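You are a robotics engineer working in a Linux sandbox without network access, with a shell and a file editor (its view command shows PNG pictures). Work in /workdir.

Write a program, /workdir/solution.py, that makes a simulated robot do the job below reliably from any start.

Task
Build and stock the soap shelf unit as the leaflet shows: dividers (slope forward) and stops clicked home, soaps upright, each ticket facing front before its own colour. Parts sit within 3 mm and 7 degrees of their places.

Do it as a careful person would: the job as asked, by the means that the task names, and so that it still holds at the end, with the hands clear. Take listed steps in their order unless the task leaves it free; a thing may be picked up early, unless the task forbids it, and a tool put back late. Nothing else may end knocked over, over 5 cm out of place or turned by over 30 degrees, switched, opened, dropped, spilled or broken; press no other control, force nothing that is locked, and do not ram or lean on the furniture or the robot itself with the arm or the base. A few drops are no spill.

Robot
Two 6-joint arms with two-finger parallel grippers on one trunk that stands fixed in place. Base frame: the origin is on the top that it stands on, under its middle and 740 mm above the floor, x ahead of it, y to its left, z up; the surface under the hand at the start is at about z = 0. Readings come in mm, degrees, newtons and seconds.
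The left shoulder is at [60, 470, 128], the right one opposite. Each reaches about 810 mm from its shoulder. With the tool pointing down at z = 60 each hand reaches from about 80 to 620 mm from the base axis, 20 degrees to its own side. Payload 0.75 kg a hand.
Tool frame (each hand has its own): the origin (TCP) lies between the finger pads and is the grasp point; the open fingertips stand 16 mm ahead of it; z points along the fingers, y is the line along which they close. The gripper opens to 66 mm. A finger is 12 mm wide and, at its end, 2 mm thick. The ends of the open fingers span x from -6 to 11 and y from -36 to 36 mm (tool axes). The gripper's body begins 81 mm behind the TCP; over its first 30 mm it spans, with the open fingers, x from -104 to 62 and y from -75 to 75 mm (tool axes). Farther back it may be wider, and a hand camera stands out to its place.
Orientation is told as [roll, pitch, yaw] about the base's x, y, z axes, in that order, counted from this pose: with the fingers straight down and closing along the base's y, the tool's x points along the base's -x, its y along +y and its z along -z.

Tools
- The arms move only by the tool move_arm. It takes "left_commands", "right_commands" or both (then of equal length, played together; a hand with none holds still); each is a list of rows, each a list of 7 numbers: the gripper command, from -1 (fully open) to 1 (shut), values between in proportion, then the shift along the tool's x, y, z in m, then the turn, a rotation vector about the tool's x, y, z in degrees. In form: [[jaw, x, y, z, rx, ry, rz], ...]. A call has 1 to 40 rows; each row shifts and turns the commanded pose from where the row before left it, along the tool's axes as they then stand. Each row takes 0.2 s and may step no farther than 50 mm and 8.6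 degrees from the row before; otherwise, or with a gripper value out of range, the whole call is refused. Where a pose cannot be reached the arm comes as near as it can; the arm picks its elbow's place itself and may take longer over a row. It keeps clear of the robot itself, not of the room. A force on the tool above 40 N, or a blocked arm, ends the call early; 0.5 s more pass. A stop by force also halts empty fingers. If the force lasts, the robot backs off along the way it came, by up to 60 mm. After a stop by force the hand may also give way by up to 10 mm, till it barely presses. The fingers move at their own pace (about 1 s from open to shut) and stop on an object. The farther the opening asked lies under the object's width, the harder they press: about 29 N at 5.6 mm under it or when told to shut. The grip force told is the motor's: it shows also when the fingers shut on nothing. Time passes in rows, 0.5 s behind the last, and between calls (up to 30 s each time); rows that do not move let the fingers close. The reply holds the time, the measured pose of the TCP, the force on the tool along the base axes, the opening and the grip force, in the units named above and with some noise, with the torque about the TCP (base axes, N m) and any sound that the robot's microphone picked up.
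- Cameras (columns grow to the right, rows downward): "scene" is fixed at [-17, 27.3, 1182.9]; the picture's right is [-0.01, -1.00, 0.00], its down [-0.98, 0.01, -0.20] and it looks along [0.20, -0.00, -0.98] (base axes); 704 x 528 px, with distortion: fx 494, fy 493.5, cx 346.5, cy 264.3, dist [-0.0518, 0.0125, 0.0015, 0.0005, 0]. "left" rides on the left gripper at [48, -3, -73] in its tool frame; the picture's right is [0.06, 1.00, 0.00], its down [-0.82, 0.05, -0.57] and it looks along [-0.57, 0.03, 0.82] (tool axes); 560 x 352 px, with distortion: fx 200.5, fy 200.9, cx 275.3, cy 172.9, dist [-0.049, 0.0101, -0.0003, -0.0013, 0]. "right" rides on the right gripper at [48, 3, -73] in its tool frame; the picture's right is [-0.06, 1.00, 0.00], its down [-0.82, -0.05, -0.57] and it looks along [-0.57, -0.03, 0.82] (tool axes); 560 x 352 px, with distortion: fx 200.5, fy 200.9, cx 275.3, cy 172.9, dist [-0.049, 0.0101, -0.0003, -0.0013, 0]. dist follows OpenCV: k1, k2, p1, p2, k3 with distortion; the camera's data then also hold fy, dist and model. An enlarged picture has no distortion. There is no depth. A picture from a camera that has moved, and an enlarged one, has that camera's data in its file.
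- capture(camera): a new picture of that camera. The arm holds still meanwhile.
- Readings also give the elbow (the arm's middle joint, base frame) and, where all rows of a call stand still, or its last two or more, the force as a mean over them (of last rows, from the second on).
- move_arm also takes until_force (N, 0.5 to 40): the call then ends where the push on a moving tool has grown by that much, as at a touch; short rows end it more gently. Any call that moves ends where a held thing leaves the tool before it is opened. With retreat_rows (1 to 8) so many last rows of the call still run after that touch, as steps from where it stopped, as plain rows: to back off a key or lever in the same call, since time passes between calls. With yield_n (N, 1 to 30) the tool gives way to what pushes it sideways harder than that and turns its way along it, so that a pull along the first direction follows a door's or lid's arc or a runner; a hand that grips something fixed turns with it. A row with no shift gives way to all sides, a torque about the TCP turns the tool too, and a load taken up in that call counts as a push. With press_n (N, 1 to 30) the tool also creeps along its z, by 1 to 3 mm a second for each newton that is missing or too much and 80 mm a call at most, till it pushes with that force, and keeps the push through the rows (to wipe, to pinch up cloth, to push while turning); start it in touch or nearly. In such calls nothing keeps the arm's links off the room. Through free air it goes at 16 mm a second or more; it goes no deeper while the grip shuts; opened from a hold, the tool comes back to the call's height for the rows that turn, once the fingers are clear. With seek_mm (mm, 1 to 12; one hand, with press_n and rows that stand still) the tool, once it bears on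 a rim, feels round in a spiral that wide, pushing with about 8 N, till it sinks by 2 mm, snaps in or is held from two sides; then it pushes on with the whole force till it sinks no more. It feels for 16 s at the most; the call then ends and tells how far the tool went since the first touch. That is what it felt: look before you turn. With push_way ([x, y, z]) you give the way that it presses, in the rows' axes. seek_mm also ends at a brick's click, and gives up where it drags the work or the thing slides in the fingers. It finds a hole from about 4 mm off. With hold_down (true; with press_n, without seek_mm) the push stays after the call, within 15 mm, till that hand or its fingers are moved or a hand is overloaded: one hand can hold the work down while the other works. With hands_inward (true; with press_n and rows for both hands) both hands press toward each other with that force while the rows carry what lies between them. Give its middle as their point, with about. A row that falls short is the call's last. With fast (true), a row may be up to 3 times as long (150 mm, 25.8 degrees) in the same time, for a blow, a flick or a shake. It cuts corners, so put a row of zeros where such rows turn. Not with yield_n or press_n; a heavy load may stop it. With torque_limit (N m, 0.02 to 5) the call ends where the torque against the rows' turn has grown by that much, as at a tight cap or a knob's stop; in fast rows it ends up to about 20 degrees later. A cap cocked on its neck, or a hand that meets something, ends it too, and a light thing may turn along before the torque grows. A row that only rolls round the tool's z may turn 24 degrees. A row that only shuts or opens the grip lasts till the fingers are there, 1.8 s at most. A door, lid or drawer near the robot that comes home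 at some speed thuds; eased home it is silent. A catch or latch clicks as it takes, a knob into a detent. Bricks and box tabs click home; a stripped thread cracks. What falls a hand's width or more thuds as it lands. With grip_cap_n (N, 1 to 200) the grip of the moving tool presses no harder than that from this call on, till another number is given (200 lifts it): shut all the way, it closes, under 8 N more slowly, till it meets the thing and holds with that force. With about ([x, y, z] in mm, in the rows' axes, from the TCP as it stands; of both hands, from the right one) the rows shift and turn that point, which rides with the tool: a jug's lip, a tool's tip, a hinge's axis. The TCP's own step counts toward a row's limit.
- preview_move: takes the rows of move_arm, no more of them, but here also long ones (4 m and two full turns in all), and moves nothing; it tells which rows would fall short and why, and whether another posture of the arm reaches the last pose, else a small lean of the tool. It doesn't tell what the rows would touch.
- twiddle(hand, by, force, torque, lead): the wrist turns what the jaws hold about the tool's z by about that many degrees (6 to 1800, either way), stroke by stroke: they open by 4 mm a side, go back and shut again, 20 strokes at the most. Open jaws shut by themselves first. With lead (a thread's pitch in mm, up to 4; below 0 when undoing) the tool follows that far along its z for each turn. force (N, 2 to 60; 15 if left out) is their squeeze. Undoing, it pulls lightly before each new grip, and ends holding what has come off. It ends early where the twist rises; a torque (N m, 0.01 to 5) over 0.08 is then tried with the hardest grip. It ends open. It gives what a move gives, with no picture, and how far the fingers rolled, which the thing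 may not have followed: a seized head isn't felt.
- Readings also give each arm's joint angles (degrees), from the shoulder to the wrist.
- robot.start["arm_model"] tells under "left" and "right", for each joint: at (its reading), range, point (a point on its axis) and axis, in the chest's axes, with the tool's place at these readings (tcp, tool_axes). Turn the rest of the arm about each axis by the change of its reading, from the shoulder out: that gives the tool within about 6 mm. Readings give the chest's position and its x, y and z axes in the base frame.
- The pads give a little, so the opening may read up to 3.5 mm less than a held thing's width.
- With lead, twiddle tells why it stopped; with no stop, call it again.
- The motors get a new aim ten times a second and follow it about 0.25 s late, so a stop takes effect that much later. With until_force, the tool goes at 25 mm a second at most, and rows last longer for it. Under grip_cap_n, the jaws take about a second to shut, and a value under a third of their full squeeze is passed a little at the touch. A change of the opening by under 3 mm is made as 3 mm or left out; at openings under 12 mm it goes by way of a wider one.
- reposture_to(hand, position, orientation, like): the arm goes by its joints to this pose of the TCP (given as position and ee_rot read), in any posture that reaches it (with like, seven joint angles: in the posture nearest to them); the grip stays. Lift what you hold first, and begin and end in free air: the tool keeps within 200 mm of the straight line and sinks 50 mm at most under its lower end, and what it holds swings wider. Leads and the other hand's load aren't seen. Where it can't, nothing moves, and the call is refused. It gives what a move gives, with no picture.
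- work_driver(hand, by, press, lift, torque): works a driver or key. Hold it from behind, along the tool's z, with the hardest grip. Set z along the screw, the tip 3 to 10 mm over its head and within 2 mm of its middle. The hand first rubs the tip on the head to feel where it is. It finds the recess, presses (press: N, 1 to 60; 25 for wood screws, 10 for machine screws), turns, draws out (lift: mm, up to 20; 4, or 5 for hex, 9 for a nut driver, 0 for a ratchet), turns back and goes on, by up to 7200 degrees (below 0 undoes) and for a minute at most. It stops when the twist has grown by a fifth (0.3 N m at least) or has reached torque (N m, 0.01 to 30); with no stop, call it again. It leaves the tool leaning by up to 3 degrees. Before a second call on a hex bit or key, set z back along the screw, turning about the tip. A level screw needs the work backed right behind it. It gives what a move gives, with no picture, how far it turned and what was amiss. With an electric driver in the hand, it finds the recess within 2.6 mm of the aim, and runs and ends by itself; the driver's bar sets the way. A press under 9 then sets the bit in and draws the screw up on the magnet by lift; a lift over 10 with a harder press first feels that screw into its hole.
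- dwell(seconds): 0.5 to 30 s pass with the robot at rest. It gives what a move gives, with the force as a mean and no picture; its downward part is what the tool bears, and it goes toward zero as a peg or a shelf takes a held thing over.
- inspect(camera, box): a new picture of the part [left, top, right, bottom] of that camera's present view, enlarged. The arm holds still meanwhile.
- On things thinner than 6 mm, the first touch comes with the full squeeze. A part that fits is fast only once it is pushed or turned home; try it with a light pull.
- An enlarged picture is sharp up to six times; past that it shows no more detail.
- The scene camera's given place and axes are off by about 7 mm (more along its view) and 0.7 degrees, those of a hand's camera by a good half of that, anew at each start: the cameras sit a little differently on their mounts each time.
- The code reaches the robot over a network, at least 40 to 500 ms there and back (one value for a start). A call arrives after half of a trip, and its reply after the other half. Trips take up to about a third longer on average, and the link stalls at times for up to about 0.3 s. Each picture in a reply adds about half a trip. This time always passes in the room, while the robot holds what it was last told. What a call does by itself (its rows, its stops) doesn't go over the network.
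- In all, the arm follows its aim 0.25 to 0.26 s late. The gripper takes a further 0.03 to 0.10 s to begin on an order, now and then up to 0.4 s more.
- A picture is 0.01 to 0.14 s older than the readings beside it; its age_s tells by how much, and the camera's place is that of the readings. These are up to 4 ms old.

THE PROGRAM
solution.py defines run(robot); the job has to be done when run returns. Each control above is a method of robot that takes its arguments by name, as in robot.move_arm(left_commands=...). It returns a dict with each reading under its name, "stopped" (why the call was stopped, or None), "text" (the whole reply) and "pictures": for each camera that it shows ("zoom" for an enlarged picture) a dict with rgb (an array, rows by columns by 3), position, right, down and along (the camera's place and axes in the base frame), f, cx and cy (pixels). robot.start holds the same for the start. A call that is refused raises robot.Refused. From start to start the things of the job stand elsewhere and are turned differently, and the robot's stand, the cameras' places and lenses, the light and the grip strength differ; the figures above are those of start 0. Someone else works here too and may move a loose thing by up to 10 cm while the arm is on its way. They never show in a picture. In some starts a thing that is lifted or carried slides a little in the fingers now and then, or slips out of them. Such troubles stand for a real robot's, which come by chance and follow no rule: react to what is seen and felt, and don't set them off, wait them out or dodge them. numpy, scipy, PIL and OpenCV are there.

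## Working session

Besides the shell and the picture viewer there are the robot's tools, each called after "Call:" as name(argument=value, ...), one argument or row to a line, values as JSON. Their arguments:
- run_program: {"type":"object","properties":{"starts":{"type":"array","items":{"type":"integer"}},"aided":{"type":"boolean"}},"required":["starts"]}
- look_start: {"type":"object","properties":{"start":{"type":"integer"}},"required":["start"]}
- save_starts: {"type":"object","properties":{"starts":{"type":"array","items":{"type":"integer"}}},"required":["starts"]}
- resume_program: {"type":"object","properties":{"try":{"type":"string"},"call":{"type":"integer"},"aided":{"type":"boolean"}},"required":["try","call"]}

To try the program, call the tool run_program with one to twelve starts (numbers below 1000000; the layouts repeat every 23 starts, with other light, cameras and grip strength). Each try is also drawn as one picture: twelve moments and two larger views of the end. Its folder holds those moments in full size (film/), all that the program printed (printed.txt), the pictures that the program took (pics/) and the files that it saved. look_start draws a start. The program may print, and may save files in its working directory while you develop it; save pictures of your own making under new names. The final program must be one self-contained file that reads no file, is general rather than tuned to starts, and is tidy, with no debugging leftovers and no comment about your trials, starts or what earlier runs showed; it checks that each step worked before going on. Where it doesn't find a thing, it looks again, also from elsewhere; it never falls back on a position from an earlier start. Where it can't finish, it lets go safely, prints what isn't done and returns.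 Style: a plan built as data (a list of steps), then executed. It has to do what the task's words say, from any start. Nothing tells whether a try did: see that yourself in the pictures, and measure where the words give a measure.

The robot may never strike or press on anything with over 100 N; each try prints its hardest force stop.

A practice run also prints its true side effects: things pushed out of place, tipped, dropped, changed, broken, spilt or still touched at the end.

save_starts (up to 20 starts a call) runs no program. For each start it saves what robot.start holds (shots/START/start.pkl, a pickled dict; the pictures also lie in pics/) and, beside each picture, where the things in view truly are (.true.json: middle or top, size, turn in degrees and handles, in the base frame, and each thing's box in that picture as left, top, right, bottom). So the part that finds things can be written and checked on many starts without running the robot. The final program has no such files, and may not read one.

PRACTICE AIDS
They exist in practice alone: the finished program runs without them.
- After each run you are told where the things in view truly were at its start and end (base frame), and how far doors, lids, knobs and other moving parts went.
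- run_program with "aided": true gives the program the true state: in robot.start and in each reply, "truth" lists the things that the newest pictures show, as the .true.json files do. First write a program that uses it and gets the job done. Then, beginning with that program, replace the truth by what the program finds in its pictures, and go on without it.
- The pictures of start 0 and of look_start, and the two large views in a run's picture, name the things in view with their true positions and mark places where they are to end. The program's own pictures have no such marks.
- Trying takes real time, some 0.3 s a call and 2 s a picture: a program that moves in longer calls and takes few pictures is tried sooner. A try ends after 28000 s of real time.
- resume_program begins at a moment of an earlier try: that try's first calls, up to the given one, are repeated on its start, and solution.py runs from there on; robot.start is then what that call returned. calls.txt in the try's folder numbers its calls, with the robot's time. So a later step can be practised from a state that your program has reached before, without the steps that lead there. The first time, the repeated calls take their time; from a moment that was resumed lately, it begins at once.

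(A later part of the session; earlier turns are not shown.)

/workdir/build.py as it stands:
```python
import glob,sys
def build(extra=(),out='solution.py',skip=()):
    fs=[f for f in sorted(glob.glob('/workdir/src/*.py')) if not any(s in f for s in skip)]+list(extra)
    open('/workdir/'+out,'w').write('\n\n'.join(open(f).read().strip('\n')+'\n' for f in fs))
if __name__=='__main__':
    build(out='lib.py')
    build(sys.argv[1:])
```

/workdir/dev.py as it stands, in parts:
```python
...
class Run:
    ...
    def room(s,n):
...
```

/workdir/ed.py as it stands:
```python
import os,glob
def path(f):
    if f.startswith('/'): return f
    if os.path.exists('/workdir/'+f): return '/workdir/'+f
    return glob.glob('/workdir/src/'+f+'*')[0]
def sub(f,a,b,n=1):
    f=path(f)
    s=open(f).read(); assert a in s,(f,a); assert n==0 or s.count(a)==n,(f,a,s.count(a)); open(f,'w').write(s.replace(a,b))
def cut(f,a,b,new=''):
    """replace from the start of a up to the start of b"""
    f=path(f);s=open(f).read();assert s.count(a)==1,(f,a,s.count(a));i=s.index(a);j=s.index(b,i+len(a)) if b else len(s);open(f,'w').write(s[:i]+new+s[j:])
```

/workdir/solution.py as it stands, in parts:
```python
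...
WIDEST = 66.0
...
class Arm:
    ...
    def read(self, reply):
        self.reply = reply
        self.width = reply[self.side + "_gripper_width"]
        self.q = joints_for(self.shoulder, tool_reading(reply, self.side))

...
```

View /tmp/v.png

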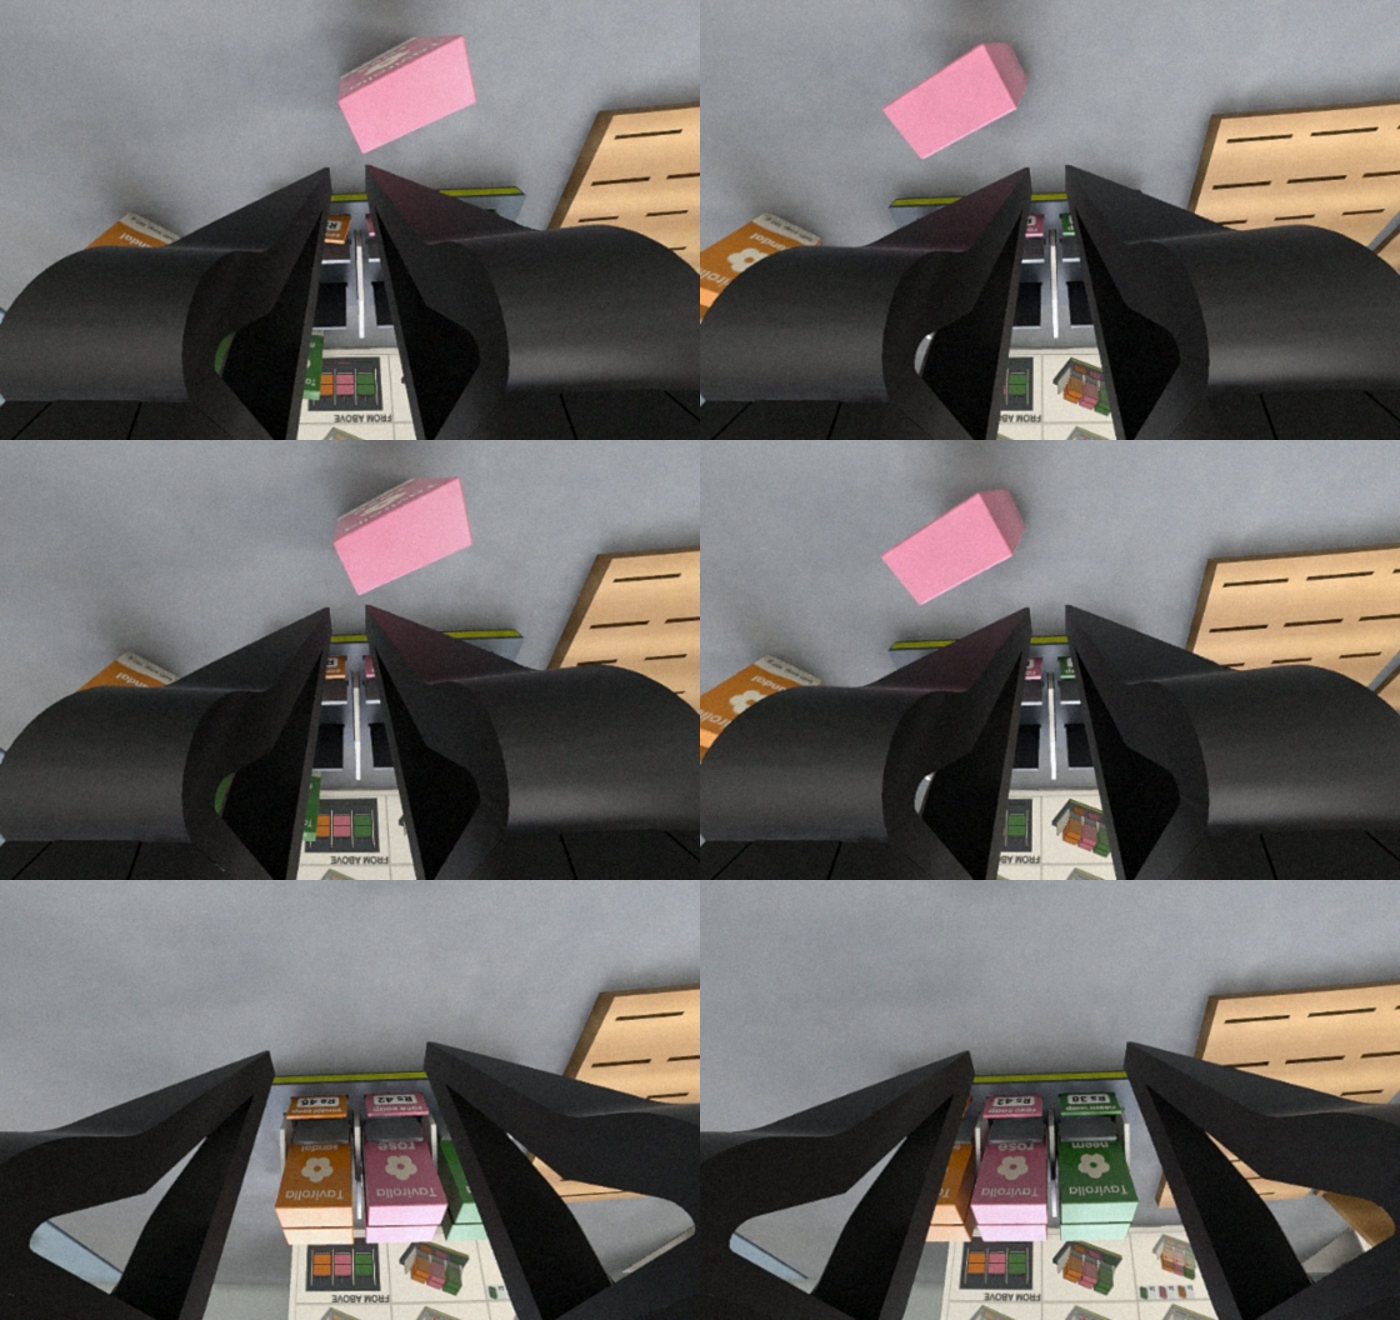

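```bash
cd /workdir && cat src/i_planning.py; sed -n 1,130p src/a_geometry.py | grep -n -A4 "def distance"
```

```text
# ---------------------------------------------------------------- choosing hands, grips and ways

@dataclass(frozen=True, eq=False)
class Grip:
    """A way to hold a part by its top: the width held, how far down, the openings before and after, the squeeze."""
    yaw: float
    width: float
    depth: float
    approach: float
    release: float
    newtons: float
    cost: float
    tool: np.ndarray = None

    def holds(self, width):
        return max(self.width - 4, 0.7) < width < self.width + 2


@dataclass(frozen=True, eq=False)
class Place:
    """Where a part is to be put, in any one of some rests. It comes in by the points of its way (x, z)
    and is lined up at the second; where it is held up, it is tried at further offsets (x, y)."""
    holder: str
    pose: np.ndarray
    way: tuple
    offsets: tuple
    rests: tuple = (HERE,)


@dataclass(frozen=True, eq=False)
class Hop:
    part: Part
    side: str
    grip: Grip
    place: Place
    rest: np.ndarray
    cost: float

    @property
    def goal(self):
        return self.place.pose @ self.rest


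def cheapest(hops):
    return min(filter(None, hops), key=lambda hop: hop.cost, default=None)


def spot_of(place):
    return (place.holder, *np.round(place.pose[:2, 3]))


TILTS = (-32, -24, -16, -10, -5, 0, 5, 10, 16, 24, 32, 40)
RIGHTING_TILTS = (-90, -70, -55, -45, 50, 60, 70, 90)
EITHER_FACE = (HERE, flat(0, 0, 180))
ONTO_TABLE = ((0, 40), (0, 16), (0, 0)), ((0, 0),)


@functools.cache
def grips_for(shape):
    """Grips on a part's top: across a plate's faces, or either way across a soap, which is squeezed gently.
    The steep grips near a soap's middle serve both while it lies and when it has been stood up."""
    if shape.kind == "soap":
        wide = Grip(0, shape.length, 17, WIDEST, shape.length + 5, 11, 0)
        narrow = Grip(90, shape.thickness, 17, 48, shape.thickness + 7, 11, 0.6)
        shallow = replace(wide, depth=6, approach=61, release=shape.length + 3, cost=2)
        pinch = replace(shallow, depth=4, approach=59, cost=8)
        steep = [replace(kind, depth=33, release=kind.approach, cost=12) for kind in (wide, narrow)]
        kinds = [*itertools.product((wide, shallow, pinch, narrow), TILTS), *itertools.product(steep, RIGHTING_TILTS)]
    else:
        kinds = itertools.product([Grip(90, shape.thickness, 22 if shape is DIVIDER else 14, 16, 13, 200, 0)], TILTS)
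    # Leaned away from its camera, the hand sees no side of what it holds.
    blindness = 0.9 if shape.kind == "soap" else 0.3
    return [replace(kind, tool=tool_at((shape.height - kind.depth) * UP, kind.yaw + about, tilt) @ frame(-PINCH),
                    cost=kind.cost + (tilt / 16) ** 2 + min(max(-tilt, 0) / 5, 3) * blindness)
            for kind, tilt in kinds for about in (0, 180)]


def posture_cost(arm, tool, rise, firm):
    """How ill a tool frame, and the same one raised, suits an arm; inf beyond its reach.
    A stretched arm pushes askew, which counts where the push has to be firm."""
    span = max(arm.span(tool) + 4, arm.span(raised(tool, rise)))
    if span > arm.LONGEST:
        return np.inf
    q = arm.survey.joints(arm.side, tool)
    spare = min(np.min(q - JOINT_LOW), np.min(JOINT_HIGH - q), q[4] - 20)
    stretch = (max(span - 570, 0) / 25) ** 2 + firm * (max(arm.span(tool) - 545, 0) / 11) ** 2
    return np.inf if spare < 6 else stretch + max(25 - spare, 0) / 15 + (q[5] / 150) ** 2


def crowding_cost(obstacles, tool, opening, leeway=0.0):
    """How near the hand comes to other things; inf where it would do more than brush them with a fingertip,
    or where the rest of it would use up more than some leeway of its margins."""
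    tips = obstacles.clearance(moved(tool, fingers(opening, FINGER[:1])), 5.0)
    rest = obstacles.clearance(moved(tool, fingers(opening, FINGER[1:])), 12.0) - 4
    body = obstacles.clearance([(solid, tool) for solid in HAND_BODY], 24.0) - 8
    if min(tips + 3, rest + leeway, body + leeway) < 0:
        return np.inf
    return 4 * (1 - min(tips / 5, tips, rest / 8, body / 16)) ** 2


class Planner:
    """Chooses the next carry toward a place: straight there, or to a halt from which it can be gripped anew."""

    RELAY = 7.0

    def __init__(self, room):
        self.room = room
        self.mishaps = collections.Counter()

    def costs(self, part, pose, rise, taking, firm=False):
        """The cost of each hand and grip that a part is or could be in, while it stands at a frame in the room."""
        obstacles, costs, held = self.room.obstacles(part), {}, part.holder in SIDES
        sides, grips = ([part.holder], [self.room.arms[part.holder].grip]) if held else (SIDES, grips_for(part.shape))
        for side, grip in itertools.product(sides, grips):
            tool = pose @ grip.tool
            cost = posture_cost(self.room.arms[side], tool, rise, firm)
            if cost < np.inf:
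                cost += crowding_cost(obstacles, tool, grip.approach if taking else grip.release, 3.0 * held)
            if cost < np.inf:
                costs[side, grip] = cost + grip.cost / 2
        return costs

    def arrivals(self, part, place, firm=False):
        """The costs at a place, for each of its rests. A part that needs no firm push is let go just above it."""
        pose = raised(self.room.frame_of(place.holder) @ place.pose, 0 if firm else place.way[-1][1])
        return [self.costs(part, pose @ rest, place.way[1][1], False, firm) for rest in place.rests]

    def best_hop(self, part, place, departures, arrivals):
        """The cheapest carry in a hand and grip that serve at both ends. Those that have met with trouble cost more."""
        hops = []
        for rest, costs in zip(place.rests, arrivals):
            for side, grip in (key for key in costs if key in departures):
                mishaps = self.mishaps[part, side] + self.mishaps[side, grip]
                cost = departures[side, grip] + costs[side, grip] + 3 * mishaps
                hops.append(Hop(part, side, grip, place, rest, cost))
        return cheapest(hops)

    def free_spots(self, part):
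        """The best few spots of the table, between the arms, on which a part has room."""
        obstacles, worth = Obstacles(self.room.bodies(without=part) + self.room.surroundings), {}
        for x, y in itertools.product(range(110, 260, 25), range(-330, 121, 30)):
            room = obstacles.clearance(placed(part.shape, flat(x, y)), 45.0)
            if room > 14:
                worth[x, y] = room - abs(y) / 6 - abs(x - 150) / 10
        spots = []
        for spot in sorted(worth, key=worth.get, reverse=True):
            if len(spots) < 5 and all(math.dist(spot, other) > 45 for other in spots):
                spots.append(spot)
        return spots

    def halts_for(self, part, slots):
        """Where a part can be gripped anew: a plate in a free slot, a soap on the table."""
        if part.shape.kind != "soap":
            return slots
        return [Place("table", flat(*spot, yaw), *ONTO_TABLE, EITHER_FACE)
                for spot in self.free_spots(part) for yaw in (0, 90)]

    def beds_for(self, part):
        """Where a soap that lies awkwardly has room to be laid anew."""
        obstacles = Obstacles(self.room.bodies(without=part) + self.room.surroundings)
        lie = shifted(part.pose, apply(part.pose, part.shape.middle) * (-1, -1, 0))
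        beds = [flat(*spot, yaw) for spot in self.free_spots(part) for yaw in range(0, 360, 45)]
        return [Place("table", bed, *ONTO_TABLE, (lie,))
                for bed in beds if obstacles.clearance(placed(part.shape, bed @ lie), 9) > 8]

    def relay(self, part, departures, halts, arrivals):
        """The first carry of the cheapest way, by one of the halts, to one of the places whose costs are given."""
        hops = []
        for halt in halts:
            if first := self.best_hop(part, halt, departures, self.arrivals(part, halt)):
                onward = self.costs(part, self.room.frame_of(halt.holder) @ first.goal, 15, True)
                second = cheapest(self.best_hop(part, place, onward, costs) for place, costs in arrivals.items())
                hops.append(second and replace(first, cost=first.cost + second.cost + self.RELAY))
        return cheapest(hops)

    def next_hop(self, parts, place, slots):
        """The first carry of the cheapest way to bring one of the parts to a place."""
        departures = {part: self.costs(part, self.room.pose_of(part), 15, True) for part in parts}
        arrivals = {part: self.arrivals(part, place, part.shape.clicks) for part in parts}
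        hop = cheapest(self.best_hop(part, place, departures[part], arrivals[part]) for part in parts if part.upright)
        if not hop or hop.cost > self.RELAY:
            relays = [self.relay(part, departures[part], self.halts_for(part, slots), {place: arrivals[part]})
                      for part in parts]
            hop = cheapest([hop] + relays)
        for part in parts:
            if not (hop or part.upright):
                stands = {halt: self.arrivals(part, halt) for halt in self.halts_for(part, slots)}
                hop = self.relay(part, departures[part], self.beds_for(part), stands)
        if not hop:
            raise Trouble("no hand reaches both the part and its place")
        return hop

    def onward_hop(self, arm, place, slots):
        """The best carry for a part already in a hand, if any: to its place, or else to a halt."""
        part, hops = arm.load, []
        for each in [place] + self.halts_for(part, slots):
            arrivals = self.arrivals(part, each, each is place and part.shape.clicks)
            surplus = self.RELAY * (each is not place) + 5 * self.mishaps[part, spot_of(each)]
            hops.append(self.best_hop(part, each, {(arm.side, arm.grip): surplus}, arrivals))
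        return cheapest(hops)

    def side_view(self, arm):
        """Joint angles, if any, at which a parked hand sees the face of the plate in the other, well clear of all."""
        other, views = self.room.partner(arm), []
        plate = self.room.pose_of(other.load)
        for bearing, away in itertools.product(range(0, 360, 10), (150, 200, 250, 300)):
            heading = flat(*plate[:2, 3], bearing)
            tool, facing = heading @ tool_at((-away, 0, 140 + away / 3), 0, 45), abs(heading[:3, 0] @ plate[:3, 0])
            if facing > 0.4 and (cost := posture_cost(arm, tool, 0, False)) < np.inf:
                views.append((cost + away / 100 + 3 / facing, arm.joints(tool)))
        obstacles = Obstacles(self.room.obstacles().bodies + other.bodies(other.q))
        for _, q in sorted(views, key=lambda view: view[0]):
            way = np.linspace(q, arm.q, 10, endpoint=False)
            if all(obstacles.clearance(arm.bodies(each), 41) > 40 for each in way):
                return q
        return None

    def route(self, arm, goal):
        """Joint angles up, across as low as is clear of everything, and down to a tool frame."""
        obstacles, start = self.room.obstacles(), arm.tool
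        bodies = hand(max(arm.width, arm.opening)) + self.room.bodies_on(arm.side)
        heights = [apply(tool, arm.point)[2] for tool in (start, goal)]
        best = (-np.inf, None)
        lowest = min(heights) if distance(start, goal) < 80 else max(min(heights), SOAPS["green"].height + 20)
        for level in np.arange(lowest, max(*heights, 220) + 30, 15):
            up, over = (raised(tool, max(level - height, 0)) for tool, height in zip((start, goal), heights))
            a, b = arm.joints(up), arm.joints(over)
            count = int(max(distance(up, over) / 15, np.abs(b - a).max() / 8)) + 1
            room = 18.0
            for q in np.linspace(a, b, count + 1):
                tool = self.room.survey.tool(arm.side, q)
                room = min(obstacles.clearance(moved(tool, bodies), room), apply(tool, arm.point)[2] - 10)
                if room <= best[0]:
                    break
            if room > best[0] + 1:
                best = (room, arm.line([up], 20) + [a, b, b] + arm.line([goal], 25, over))
            if best[0] >= 17:
                break
        return best[1]
78:def distance(a, b):
79-    return float(np.linalg.norm(a[:3, 3] - b[:3, 3]))
80-
81-
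82-def unit(v):
```

```bash
cd /workdir && python3 - <<'E'
from ed import sub
sub('k_job','''        arm = self.room.arms["left" if base[1, 3] > 30 else "right"]
''','''        arm = self.room.arms["left" if base[1, 3] > 30 else "right"]
        arm.opening = WIDEST
''')
E
python3 build.py exp/trace.py && python3 -c "import ast;ast.parse(open('solution.py').read())"
```

```text
(no output)
```

Call:
run_program(
  starts=[89,90,91,104,105,106,107,108,109,110,111,120],
)

```text
start 89: the program ran to its end; ended at 1625 s after 917 calls; force stops 1, the hardest at 40 N; side effects: none; picture: runs/037_start89/film.png
truly, at the start (base frame, mm): green price ticket middle [131.0, 177.0, 23.0], turned -94.0 degrees; green soap carton middle [433.0, -36.0, 42.0], turned -29.0 degrees; green soap carton middle [296.0, -483.0, 42.0], turned 29.0 degrees; pink price ticket middle [126.0, 113.0, 23.0], turned -94.0 degrees; pink soap carton middle [251.0, -389.0, 42.0], turned -67.0 degrees; pink soap carton middle [150.0, -174.0, 42.0], turned 93.0 degrees; orange price ticket middle [135.0, 241.0, 23.0], turned -94.0 degrees; orange soap carton middle [192.0, -306.0, 42.0], turned 17.0 degrees; orange soap carton middle [465.0, -205.0, 42.0], turned -154.0 degrees; divider middle [261.0, 168.0, 35.0], turned 176.0 degrees; divider middle [296.0, 165.0, 35.0], turned 176.0 degrees; divider middle [332.0, 163.0, 35.0], turned 176.0 degrees; divider middle [368.0, 160.0, 35.0], turned 176.0 degrees; front stop middle [175.0, 238.0, 23.0], turned -94.0 degrees; back stop middle [223.0, 235.0, 36.0], turned -94.0 degrees; front stop middle [171.0, 174.0, 23.0], turned -94.0 degrees
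truly, at the end (base frame, mm): green price ticket middle [225.0, -36.0, 26.0], turned -90.0 degrees; green soap carton middle [298.0, -37.0, 60.0], turned 90.0 degrees; green soap carton middle [270.0, -37.0, 60.0], turned 90.0 degrees; pink price ticket middle [225.0, -100.0, 26.0], turned -90.0 degrees; pink soap carton middle [298.0, -100.0, 60.0], turned -90.0 degrees; pink soap carton middle [271.0, -99.0, 60.0], turned 90.0 degrees; orange price ticket middle [226.0, -164.0, 26.0], turned -90.0 degrees; orange soap carton middle [271.0, -164.0, 60.0], turned -90.0 degrees; orange soap carton middle [299.0, -164.0, 60.0], turned 90.0 degrees; divider middle [292.0, -196.0, 38.0], turned -90.0 degrees; divider middle [292.0, -132.0, 38.0], turned -90.0 degrees; divider middle [292.0, -4.0, 38.0], turned -90.0 degrees; divider middle [292.0, -68.0, 38.0], turned -90.0 degrees; front stop middle [255.0, -36.0, 26.0], turned -90.0 degrees; back stop middle [323.0, -36.0, 39.0], turned -90.0 degrees; front stop middle [255.0, -100.0, 26.0], turned -90.0 degrees
The unit is built and stocked.

start 90: the program ran to its end; ended at 905 s after 592 calls; force stops 0; side effects: none; picture: runs/037_start90/film.png
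truly, at the start (base frame, mm): green price ticket middle [158.0, 198.0, 23.0], turned -91.0 degrees; green soap carton middle [84.0, -126.0, 42.0], turned -36.0 degrees; green soap carton middle [444.0, -26.0, 42.0], turned 79.0 degrees; pink price ticket middle [157.0, 134.0, 23.0], turned -91.0 degrees; pink soap carton middle [267.0, -266.0, 42.0], turned -54.0 degrees; pink soap carton middle [465.0, -353.0, 42.0], turned 69.0 degrees; orange price ticket middle [160.0, 262.0, 23.0], turned -91.0 degrees; orange soap carton middle [306.0, -422.0, 42.0], turned -89.0 degrees; orange soap carton middle [143.0, -199.0, 42.0], turned 111.0 degrees; divider middle [288.0, 196.0, 35.0], turned 179.0 degrees; divider middle [324.0, 195.0, 35.0], turned 179.0 degrees; divider middle [360.0, 194.0, 35.0], turned 179.0 degrees; divider middle [396.0, 194.0, 35.0], turned 179.0 degrees; front stop middle [200.0, 261.0, 23.0], turned -91.0 degrees; back stop middle [247.0, 260.0, 36.0], turned -91.0 degrees; front stop middle [198.0, 197.0, 23.0], turned -91.0 degrees
truly, at the end (base frame, mm): green price ticket middle [226.0, 14.0, 26.0], turned -90.0 degrees; green soap carton middle [271.0, 14.0, 60.0], turned -90.0 degrees; green soap carton middle [299.0, 14.0, 60.0], turned 90.0 degrees; pink price ticket middle [226.0, -50.0, 26.0], turned -90.0 degrees; pink soap carton middle [300.0, -50.0, 60.0], turned -90.0 degrees; pink soap carton middle [271.0, -50.0, 60.0], turned 90.0 degrees; orange price ticket middle [227.0, -114.0, 26.0], turned -90.0 degrees; orange soap carton middle [271.0, -114.0, 60.0], turned -90.0 degrees; orange soap carton middle [300.0, -113.0, 60.0], turned 90.0 degrees; divider middle [292.0, -146.0, 38.0], turned -90.0 degrees;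 divider middle [292.0, -82.0, 38.0], turned -90.0 degrees; divider middle [292.0, -18.0, 38.0], turned -90.0 degrees; divider middle [292.0, 46.0, 38.0], turned -90.0 degrees; front stop middle [255.0, 14.0, 26.0], turned -90.0 degrees; back stop middle [323.0, 14.0, 39.0], turned -90.0 degrees; front stop middle [255.0, -50.0, 26.0], turned -90.0 degrees
The unit is built and stocked.

start 91: the program ran to its end; ended at 1029 s after 679 calls; force stops 0; side effects: none; picture: runs/037_start91/film.png
truly, at the start (base frame, mm): green price ticket middle [181.0, 200.0, 23.0], turned -96.0 degrees; green soap carton middle [79.0, -176.0, 42.0], turned -81.0 degrees; green soap carton middle [226.0, -211.0, 42.0], turned -10.0 degrees; pink price ticket middle [175.0, 136.0, 23.0], turned -96.0 degrees; pink soap carton middle [112.0, -266.0, 42.0], turned 169.0 degrees; pink soap carton middle [455.0, 7.0, 42.0], turned -11.0 degrees; orange price ticket middle [187.0, 263.0, 23.0], turned -96.0 degrees; orange soap carton middle [127.0, -76.0, 42.0], turned 114.0 degrees; orange soap carton middle [408.0, -395.0, 42.0], turned 167.0 degrees; divider middle [310.0, 187.0, 35.0], turned 174.0 degrees; divider middle [346.0, 183.0, 35.0], turned 174.0 degrees; divider middle [382.0, 180.0, 35.0], turned 174.0 degrees; divider middle [418.0, 176.0, 35.0], turned 174.0 degrees; front stop middle [227.0, 259.0, 23.0], turned -96.0 degrees; back stop middle [275.0, 255.0, 36.0], turned -96.0 degrees; front stop middle [221.0, 196.0, 23.0], turned -96.0 degrees
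truly, at the end (base frame, mm): green price ticket middle [226.0, 14.0, 26.0], turned -90.0 degrees; green soap carton middle [79.0, -176.0, 42.0], turned -81.0 degrees; green soap carton middle [226.0, -211.0, 42.0], turned -10.0 degrees; pink price ticket middle [226.0, -50.0, 26.0], turned -90.0 degrees; pink soap carton middle [112.0, -266.0, 42.0], turned 169.0 degrees; pink soap carton middle [455.0, 7.0, 42.0], turned -11.0 degrees; orange price ticket middle [358.0, -286.0, 2.0], turned -103.0 degrees; orange soap carton middle [127.0, -76.0, 42.0], turned 114.0 degrees; orange soap carton middle [408.0, -395.0, 42.0], turned 167.0 degrees; divider middle [292.0, -146.0, 38.0], turned -90.0 degrees; divider middle [292.0, -82.0, 38.0], turned -90.0 degrees; divider middle [292.0, -18.0, 38.0], turned -90.0 degrees; divider middle [292.0, 46.0, 38.0], turned -90.0 degrees; front stop middle [255.0, 14.0, 26.0], turned -90.0 degrees; back stop middle [323.0, 14.0, 39.0], turned -90.0 degrees; front stop middle [255.0, -50.0, 26.0], turned -90.0 degrees
Stopped early: orange ticket: no ticket was found.
Not done: orange ticket, front orange soap, front green soap, front pink soap, back orange soap, back green soap, back pink soap.

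start 104: the program ran to its end; ended at 953 s after 621 calls; force stops 0; side effects: none; picture: runs/037_start104/film.png
truly, at the start (base frame, mm): green price ticket middle [206.0, 180.0, 23.0], turned -81.0 degrees; green soap carton middle [158.0, -71.0, 42.0], turned 175.0 degrees; green soap carton middle [458.0, -211.0, 42.0], turned -51.0 degrees; pink price ticket middle [215.0, 117.0, 23.0], turned -81.0 degrees; pink soap carton middle [448.0, -291.0, 42.0], turned -16.0 degrees; pink soap carton middle [251.0, -332.0, 42.0], turned 153.0 degrees; orange price ticket middle [196.0, 243.0, 23.0], turned -81.0 degrees; orange soap carton middle [79.0, -147.0, 42.0], turned 158.0 degrees; orange soap carton middle [370.0, -449.0, 42.0], turned -38.0 degrees; divider middle [334.0, 200.0, 35.0], turned -171.0 degrees; divider middle [370.0, 205.0, 35.0], turned -171.0 degrees; divider middle [405.0, 211.0, 35.0], turned -171.0 degrees; divider middle [441.0, 216.0, 35.0], turned -171.0 degrees; front stop middle [235.0, 249.0, 23.0], turned -81.0 degrees; back stop middle [283.0, 257.0, 36.0], turned -81.0 degrees; front stop middle [245.0, 186.0, 23.0], turned -81.0 degrees
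truly, at the end (base frame, mm): green price ticket middle [226.0, 14.0, 26.0], turned -90.0 degrees; green soap carton middle [271.0, 15.0, 60.0], turned 90.0 degrees; green soap carton middle [300.0, 15.0, 60.0], turned -90.0 degrees; pink price ticket middle [226.0, -50.0, 26.0], turned -90.0 degrees; pink soap carton middle [271.0, -49.0, 60.0], turned 90.0 degrees; pink soap carton middle [299.0, -50.0, 60.0], turned 90.0 degrees; orange price ticket middle [226.0, -114.0, 26.0], turned -90.0 degrees; orange soap carton middle [271.0, -114.0, 60.0], turned 90.0 degrees; orange soap carton middle [299.0, -113.0, 60.0], turned -90.0 degrees; divider middle [292.0, -146.0, 38.0], turned -90.0 degrees; divider middle [292.0, -82.0, 38.0], turned -90.0 degrees; divider middle [292.0, -18.0, 38.0], turned -90.0 degrees; divider middle [292.0, 46.0, 38.0], turned -90.0 degrees; front stop middle [255.0, 14.0, 26.0], turned -90.0 degrees; back stop middle [323.0, 14.0, 39.0], turned -90.0 degrees; front stop middle [255.0, -50.0, 26.0], turned -90.0 degrees
The unit is built and stocked.

start 105: the program ran to its end; ended at 932 s after 615 calls; force stops 0; side effects: none; picture: runs/037_start105/film.png
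truly, at the start (base frame, mm): green price ticket middle [230.0, 127.0, 23.0], turned -84.0 degrees; green soap carton middle [407.0, -386.0, 42.0], turned -163.0 degrees; green soap carton middle [416.0, -159.0, 42.0], turned -49.0 degrees; pink price ticket middle [236.0, 64.0, 23.0], turned -84.0 degrees; pink soap carton middle [168.0, -265.0, 42.0], turned -171.0 degrees; pink soap carton middle [420.0, -34.0, 42.0], turned -142.0 degrees; orange price ticket middle [223.0, 191.0, 23.0], turned -84.0 degrees; orange soap carton middle [300.0, -266.0, 42.0], turned -84.0 degrees; orange soap carton middle [262.0, -416.0, 42.0], turned 111.0 degrees; divider middle [359.0, 141.0, 35.0], turned -174.0 degrees; divider middle [395.0, 144.0, 35.0], turned -174.0 degrees; divider middle [431.0, 148.0, 35.0], turned -174.0 degrees; divider middle [467.0, 152.0, 35.0], turned -174.0 degrees; front stop middle [263.0, 195.0, 23.0], turned -84.0 degrees; back stop middle [310.0, 200.0, 36.0], turned -84.0 degrees; front stop middle [270.0, 131.0, 23.0], turned -84.0 degrees
truly, at the end (base frame, mm): green price ticket middle [226.0, -36.0, 26.0], turned -90.0 degrees; green soap carton middle [300.0, -36.0, 60.0], turned -90.0 degrees; green soap carton middle [271.0, -37.0, 60.0], turned -90.0 degrees; pink price ticket middle [226.0, -100.0, 26.0], turned -90.0 degrees; pink soap carton middle [271.0, -101.0, 60.0], turned -90.0 degrees; pink soap carton middle [300.0, -99.0, 60.0], turned 90.0 degrees; orange price ticket middle [226.0, -164.0, 26.0], turned -90.0 degrees; orange soap carton middle [300.0, -164.0, 60.0], turned -90.0 degrees; orange soap carton middle [271.0, -164.0, 60.0], turned 90.0 degrees; divider middle [292.0, -4.0, 38.0], turned -90.0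 degrees; divider middle [292.0, -196.0, 38.0], turned -90.0 degrees; divider middle [292.0, -132.0, 38.0], turned -90.0 degrees; divider middle [292.0, -68.0, 38.0], turned -90.0 degrees; front stop middle [255.0, -36.0, 26.0], turned -90.0 degrees; back stop middle [323.0, -36.0, 39.0], turned -90.0 degrees; front stop middle [255.0, -100.0, 26.0], turned -90.0 degrees
The unit is built and stocked.

start 106: the program ran to its end; ended at 1002 s after 653 calls; force stops 0; side effects: none; picture: runs/037_start106/film.png
truly, at the start (base frame, mm): green price ticket middle [192.0, 165.0, 23.0], turned -96.0 degrees; green soap carton middle [126.0, -45.0, 42.0], turned -29.0 degrees; green soap carton middle [307.0, -457.0, 42.0], turned 32.0 degrees; pink price ticket middle [186.0, 101.0, 23.0], turned -96.0 degrees; pink soap carton middle [359.0, -377.0, 42.0], turned 105.0 degrees; pink soap carton middle [463.0, -252.0, 42.0], turned -114.0 degrees; orange price ticket middle [199.0, 229.0, 23.0], turned -96.0 degrees; orange soap carton middle [188.0, -298.0, 42.0], turned 60.0 degrees; orange soap carton middle [439.0, -171.0, 42.0], turned 145.0 degrees; divider middle [322.0, 152.0, 35.0], turned 174.0 degrees; divider middle [357.0, 148.0, 35.0], turned 174.0 degrees; divider middle [393.0, 144.0, 35.0], turned 174.0 degrees; divider middle [429.0, 141.0, 35.0], turned 174.0 degrees; front stop middle [239.0, 225.0, 23.0], turned -96.0 degrees; back stop middle [286.0, 220.0, 36.0], turned -96.0 degrees; front stop middle [232.0, 161.0, 23.0], turned -96.0 degrees
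truly, at the end (base frame, mm): green price ticket middle [226.0, -36.0, 26.0], turned -90.0 degrees; green soap carton middle [271.0, -36.0, 60.0], turned -90.0 degrees; green soap carton middle [299.0, -37.0, 60.0], turned 91.0 degrees; pink price ticket middle [226.0, -100.0, 26.0], turned -90.0 degrees; pink soap carton middle [270.0, -100.0, 60.0], turned 90.0 degrees; pink soap carton middle [299.0, -101.0, 60.0], turned 90.0 degrees; orange price ticket middle [226.0, -165.0, 26.0], turned -90.0 degrees; orange soap carton middle [299.0, -165.0, 60.0], turned 90.0 degrees; orange soap carton middle [271.0, -165.0, 60.0], turned 90.0 degrees; divider middle [292.0, -196.0, 38.0], turned -90.0 degrees; divider middle [292.0, -132.0, 38.0], turned -90.0 degrees; divider middle [292.0, -4.0, 38.0], turned -90.0 degrees; divider middle [292.0, -68.0, 38.0], turned -90.0 degrees; front stop middle [255.0, -36.0, 26.0], turned -90.0 degrees; back stop middle [323.0, -36.0, 39.0], turned -90.0 degrees; front stop middle [255.0, -100.0, 26.0], turned -90.0 degrees
The unit is built and stocked.

start 107: the program ran to its end; ended at 1212 s after 790 calls; force stops 1, the hardest at 40 N; side effects: none; picture: runs/037_start107/film.png
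truly, at the start (base frame, mm): green price ticket middle [237.0, 201.0, 23.0], turned -88.0 degrees; green soap carton middle [310.0, -251.0, 42.0], turned 115.0 degrees; green soap carton middle [469.0, -265.0, 42.0], turned -68.0 degrees; pink price ticket middle [239.0, 137.0, 23.0], turned -88.0 degrees; pink soap carton middle [407.0, 43.0, 42.0], turned -173.0 degrees; pink soap carton middle [411.0, -283.0, 42.0], turned -89.0 degrees; orange price ticket middle [235.0, 265.0, 23.0], turned -88.0 degrees; orange soap carton middle [124.0, -156.0, 42.0], turned 175.0 degrees; orange soap carton middle [61.0, -292.0, 42.0], turned -94.0 degrees; divider middle [367.0, 205.0, 35.0], turned -178.0 degrees; divider middle [403.0, 206.0, 35.0], turned -178.0 degrees; divider middle [439.0, 208.0, 35.0], turned -178.0 degrees; divider middle [475.0, 209.0, 35.0], turned -178.0 degrees; front stop middle [275.0, 266.0, 23.0], turned -88.0 degrees; back stop middle [323.0, 268.0, 36.0], turned -88.0 degrees; front stop middle [277.0, 202.0, 23.0], turned -88.0 degrees
truly, at the end (base frame, mm): green price ticket middle [224.0, 16.0, 26.0], turned -90.0 degrees; green soap carton middle [269.0, 17.0, 60.0], turned 90.0 degrees; green soap carton middle [297.0, 17.0, 60.0], turned -90.0 degrees; pink price ticket middle [224.0, -48.0, 26.0], turned -90.0 degrees; pink soap carton middle [297.0, -48.0, 60.0], turned -91.0 degrees; pink soap carton middle [269.0, -47.0, 60.0], turned -90.0 degrees; orange price ticket middle [224.0, -113.0, 26.0], turned -90.0 degrees; orange soap carton middle [269.0, -111.0, 60.0], turned 90.0 degrees; orange soap carton middle [297.0, -112.0, 60.0], turned 90.0 degrees; divider middle [290.0, -145.0, 38.0], turned -90.0 degrees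; divider middle [290.0, -81.0, 38.0], turned -90.0 degrees; divider middle [290.0, -17.0, 38.0], turned -90.0 degrees; divider middle [290.0, 47.0, 38.0], turned -90.0 degrees; front stop middle [253.0, 15.0, 26.0], turned -90.0 degrees; front stop middle [253.0, -49.0, 26.0], turned -90.0 degrees; front stop middle [253.0, -113.0, 26.0], turned -90.0 degrees
Stopped early: pink ticket: no hand reaches both the part and its place.
Not done: pink ticket.

start 108: the program ran to its end; ended at 1065 s after 639 calls; force stops 0; side effects: none; picture: runs/037_start108/film.png
truly, at the start (base frame, mm): green price ticket middle [198.0, 177.0, 23.0], turned -89.0 degrees; green soap carton middle [414.0, -129.0, 42.0], turned -55.0 degrees; green soap carton middle [54.0, -131.0, 42.0], turned -154.0 degrees; pink price ticket middle [199.0, 113.0, 23.0], turned -89.0 degrees; pink soap carton middle [415.0, -35.0, 42.0], turned -41.0 degrees; pink soap carton middle [179.0, -290.0, 42.0], turned -141.0 degrees; orange price ticket middle [197.0, 241.0, 23.0], turned -89.0 degrees; orange soap carton middle [270.0, -268.0, 42.0], turned 117.0 degrees; orange soap carton middle [400.0, -282.0, 42.0], turned -108.0 degrees; divider middle [328.0, 179.0, 35.0], turned -179.0 degrees; divider middle [364.0, 180.0, 35.0], turned -179.0 degrees; divider middle [400.0, 180.0, 35.0], turned -179.0 degrees; divider middle [436.0, 181.0, 35.0], turned -179.0 degrees; front stop middle [237.0, 241.0, 23.0], turned -89.0 degrees; back stop middle [284.0, 242.0, 36.0], turned -89.0 degrees; front stop middle [238.0, 177.0, 23.0], turned -89.0 degrees
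truly, at the end (base frame, mm): green price ticket middle [226.0, 14.0, 26.0], turned -90.0 degrees; green soap carton middle [271.0, 15.0, 60.0], turned -90.0 degrees; green soap carton middle [299.0, 15.0, 60.0], turned -90.0 degrees; pink price ticket middle [226.0, -50.0, 26.0], turned -90.0 degrees; pink soap carton middle [300.0, -49.0, 60.0], turned -90.0 degrees; pink soap carton middle [271.0, -49.0, 60.0], turned -90.0 degrees; orange price ticket middle [226.0, -114.0, 26.0], turned -90.0 degrees; orange soap carton middle [271.0, -113.0, 60.0], turned 90.0 degrees; orange soap carton middle [299.0, -113.0, 60.0], turned -90.0 degrees; divider middle [292.0, -18.0, 38.0], turned -90.0 degrees; divider middle [292.0, -146.0, 38.0], turned -90.0 degrees; divider middle [292.0, -82.0, 38.0], turned -90.0 degrees; divider middle [292.0, 46.0, 38.0], turned -90.0 degrees; front stop middle [255.0, 14.0, 26.0], turned -90.0 degrees; back stop middle [323.0, 14.0, 39.0], turned -90.0 degrees; front stop middle [255.0, -50.0, 26.0], turned -90.0 degrees
The unit is built and stocked.

start 109: the program ran to its end; ended at 1032 s after 654 calls; force stops 0; side effects: none; picture: runs/037_start109/film.png
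truly, at the start (base frame, mm): green price ticket middle [233.0, 210.0, 23.0], turned -97.0 degrees; green soap carton middle [125.0, 35.0, 42.0], turned 126.0 degrees; green soap carton middle [138.0, -121.0, 42.0], turned -51.0 degrees; pink price ticket middle [225.0, 147.0, 23.0], turned -97.0 degrees; pink soap carton middle [426.0, -168.0, 42.0], turned 1.0 degrees; pink soap carton middle [157.0, -215.0, 42.0], turned 5.0 degrees; orange price ticket middle [241.0, 273.0, 23.0], turned -97.0 degrees; orange soap carton middle [379.0, -249.0, 42.0], turned 157.0 degrees; orange soap carton middle [425.0, -340.0, 42.0], turned -121.0 degrees; divider middle [362.0, 193.0, 35.0], turned 173.0 degrees; divider middle [398.0, 189.0, 35.0], turned 173.0 degrees; divider middle [433.0, 184.0, 35.0], turned 173.0 degrees; divider middle [469.0, 180.0, 35.0], turned 173.0 degrees; front stop middle [281.0, 268.0, 23.0], turned -97.0 degrees; back stop middle [328.0, 262.0, 36.0], turned -97.0 degrees; front stop middle [273.0, 205.0, 23.0], turned -97.0 degrees
truly, at the end (base frame, mm): green price ticket middle [226.0, 14.0, 26.0], turned -90.0 degrees; green soap carton middle [298.0, 13.0, 60.0], turned 90.0 degrees; green soap carton middle [271.0, 15.0, 60.0], turned -91.0 degrees; pink price ticket middle [226.0, -50.0, 26.0], turned -90.0 degrees; pink soap carton middle [270.0, -50.0, 60.0], turned 90.0 degrees; pink soap carton middle [299.0, -50.0, 60.0], turned -90.0 degrees; orange price ticket middle [227.0, -114.0, 26.0], turned -90.0 degrees; orange soap carton middle [270.0, -114.0, 60.0], turned 90.0 degrees; orange soap carton middle [299.0, -115.0, 60.0], turned -90.0 degrees; divider middle [291.0, -146.0, 38.0], turned -90.0 degrees; divider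 middle [292.0, -18.0, 38.0], turned -90.0 degrees; divider middle [292.0, -82.0, 38.0], turned -90.0 degrees; divider middle [292.0, 46.0, 38.0], turned -90.0 degrees; front stop middle [255.0, 14.0, 26.0], turned -90.0 degrees; back stop middle [323.0, 14.0, 39.0], turned -90.0 degrees; front stop middle [255.0, -50.0, 26.0], turned -90.0 degrees
The unit is built and stocked.

start 110: the program ran to its end; ended at 1159 s after 661 calls; force stops 0; side effects: none; picture: runs/037_start110/film.png
truly, at the start (base frame, mm): green price ticket middle [133.0, 192.0, 23.0], turned -83.0 degrees; green soap carton middle [406.0, -48.0, 42.0], turned 129.0 degrees; green soap carton middle [382.0, -260.0, 42.0], turned 118.0 degrees; pink price ticket middle [140.0, 129.0, 23.0], turned -83.0 degrees; pink soap carton middle [474.0, -296.0, 42.0], turned 125.0 degrees; pink soap carton middle [74.0, -179.0, 42.0], turned -49.0 degrees; orange price ticket middle [125.0, 256.0, 23.0], turned -83.0 degrees; orange soap carton middle [330.0, -454.0, 42.0], turned 111.0 degrees; orange soap carton middle [449.0, -150.0, 42.0], turned -12.0 degrees; divider middle [262.0, 208.0, 35.0], turned -173.0 degrees; divider middle [297.0, 212.0, 35.0], turned -173.0 degrees; divider middle [333.0, 216.0, 35.0], turned -173.0 degrees; divider middle [369.0, 220.0, 35.0], turned -173.0 degrees; front stop middle [165.0, 261.0, 23.0], turned -83.0 degrees; back stop middle [212.0, 266.0, 36.0], turned -83.0 degrees; front stop middle [172.0, 197.0, 23.0], turned -83.0 degrees
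truly, at the end (base frame, mm): green price ticket middle [226.0, 14.0, 26.0], turned -90.0 degrees; green soap carton middle [300.0, 14.0, 60.0], turned 90.0 degrees; green soap carton middle [271.0, 15.0, 60.0], turned 90.0 degrees; pink price ticket middle [226.0, -50.0, 26.0], turned -90.0 degrees; pink soap carton middle [300.0, -50.0, 60.0], turned 90.0 degrees; pink soap carton middle [271.0, -51.0, 60.0], turned -90.0 degrees; orange price ticket middle [226.0, -114.0, 26.0], turned -90.0 degrees; orange soap carton middle [271.0, -114.0, 60.0], turned 90.0 degrees; orange soap carton middle [300.0, -115.0, 60.0], turned -90.0 degrees; divider middle [292.0, -146.0, 38.0], turned -90.0 degrees; divider middle [292.0, -82.0, 38.0], turned -90.0 degrees; divider middle [292.0, -18.0, 38.0], turned -90.0 degrees; divider middle [292.0, 46.0, 38.0], turned -90.0 degrees; front stop middle [255.0, 14.0, 26.0], turned -90.0 degrees; front stop middle [255.0, -50.0, 26.0], turned -90.0 degrees; back stop middle [323.0, -50.0, 39.0], turned -90.0 degrees
The unit is built and stocked.

start 111: the program ran to its end; ended at 957 s after 670 calls; force stops 0; side effects: none; picture: runs/037_start111/film.png
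truly, at the start (base frame, mm): green price ticket middle [143.0, 255.0, 23.0], turned -89.0 degrees; green soap carton middle [247.0, -368.0, 42.0], turned 110.0 degrees; green soap carton middle [283.0, -180.0, 42.0], turned -83.0 degrees; pink price ticket middle [144.0, 191.0, 23.0], turned -89.0 degrees; pink soap carton middle [125.0, 3.0, 42.0], turned 2.0 degrees; pink soap carton middle [245.0, -255.0, 42.0], turned -31.0 degrees; orange price ticket middle [142.0, 319.0, 23.0], turned -89.0 degrees; orange soap carton middle [445.0, 15.0, 42.0], turned -60.0 degrees; orange soap carton middle [450.0, -199.0, 42.0], turned -133.0 degrees; divider middle [273.0, 257.0, 35.0], turned -179.0 degrees; divider middle [309.0, 258.0, 35.0], turned -179.0 degrees; divider middle [345.0, 259.0, 35.0], turned -179.0 degrees; divider middle [381.0, 259.0, 35.0], turned -179.0 degrees; front stop middle [182.0, 320.0, 23.0], turned -89.0 degrees; back stop middle [230.0, 321.0, 36.0], turned -89.0 degrees; front stop middle [183.0, 256.0, 23.0], turned -89.0 degrees
truly, at the end (base frame, mm): green price ticket middle [226.0, 64.0, 26.0], turned -90.0 degrees; green soap carton middle [299.0, 65.0, 60.0], turned -90.0 degrees; green soap carton middle [270.0, 65.0, 60.0], turned -90.0 degrees; pink price ticket middle [225.0, 1.0, 26.0], turned -90.0 degrees; pink soap carton middle [299.0, 1.0, 60.0], turned 91.0 degrees; pink soap carton middle [270.0, 0.0, 60.0], turned 90.0 degrees; orange price ticket middle [226.0, -64.0, 26.0], turned -90.0 degrees; orange soap carton middle [299.0, -63.0, 60.0], turned 90.0 degrees; orange soap carton middle [270.0, -64.0, 60.0], turned -90.0 degrees; divider middle [292.0, -95.0, 38.0], turned -90.0 degrees; divider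 middle [292.0, -31.0, 38.0], turned -90.0 degrees; divider middle [292.0, 33.0, 38.0], turned -90.0 degrees; divider middle [291.0, 97.0, 38.0], turned -90.0 degrees; front stop middle [254.0, 65.0, 26.0], turned -90.0 degrees; back stop middle [322.0, 65.0, 39.0], turned -90.0 degrees; front stop middle [255.0, 1.0, 26.0], turned -90.0 degrees
The unit is built and stocked.

start 120: the program ran to its end; ended at 1051 s after 630 calls; force stops 0; side effects: none; picture: runs/037_start120/film.png
truly, at the start (base frame, mm): green price ticket middle [155.0, 255.0, 23.0], turned -87.0 degrees; green soap carton middle [433.0, -110.0, 42.0], turned 81.0 degrees; green soap carton middle [420.0, -194.0, 42.0], turned -174.0 degrees; pink price ticket middle [159.0, 191.0, 23.0], turned -87.0 degrees; pink soap carton middle [120.0, -11.0, 42.0], turned 113.0 degrees; pink soap carton middle [335.0, -236.0, 42.0], turned 178.0 degrees; orange price ticket middle [152.0, 319.0, 23.0], turned -87.0 degrees; orange soap carton middle [248.0, -243.0, 42.0], turned -134.0 degrees; orange soap carton middle [351.0, -376.0, 42.0], turned -130.0 degrees; divider middle [285.0, 263.0, 35.0], turned -177.0 degrees; divider middle [321.0, 265.0, 35.0], turned -177.0 degrees; divider middle [357.0, 267.0, 35.0], turned -177.0 degrees; divider middle [393.0, 269.0, 35.0], turned -177.0 degrees; front stop middle [192.0, 321.0, 23.0], turned -87.0 degrees; back stop middle [239.0, 324.0, 36.0], turned -87.0 degrees; front stop middle [195.0, 258.0, 23.0], turned -87.0 degrees
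truly, at the end (base frame, mm): green price ticket middle [226.0, 64.0, 26.0], turned -90.0 degrees; green soap carton middle [298.0, 64.0, 60.0], turned -89.0 degrees; green soap carton middle [271.0, 64.0, 60.0], turned -90.0 degrees; pink price ticket middle [226.0, 1.0, 26.0], turned -90.0 degrees; pink soap carton middle [298.0, 0.0, 60.0], turned 90.0 degrees; pink soap carton middle [271.0, 0.0, 60.0], turned -90.0 degrees; orange price ticket middle [226.0, -64.0, 26.0], turned -90.0 degrees; orange soap carton middle [298.0, -64.0, 60.0], turned 90.0 degrees; orange soap carton middle [271.0, -62.0, 60.0], turned -90.0 degrees; divider middle [292.0, -96.0, 38.0], turned -90.0 degrees; divider middle [292.0, -32.0, 38.0], turned -90.0 degrees; divider middle [292.0, 32.0, 38.0], turned -90.0 degrees; divider middle [292.0, 96.0, 38.0], turned -90.0 degrees; front stop middle [255.0, 64.0, 26.0], turned -90.0 degrees; front stop middle [255.0, 0.0, 26.0], turned -90.0 degrees; back stop middle [323.0, -64.0, 39.0], turned -90.0 degrees
The unit is built and stocked.
```

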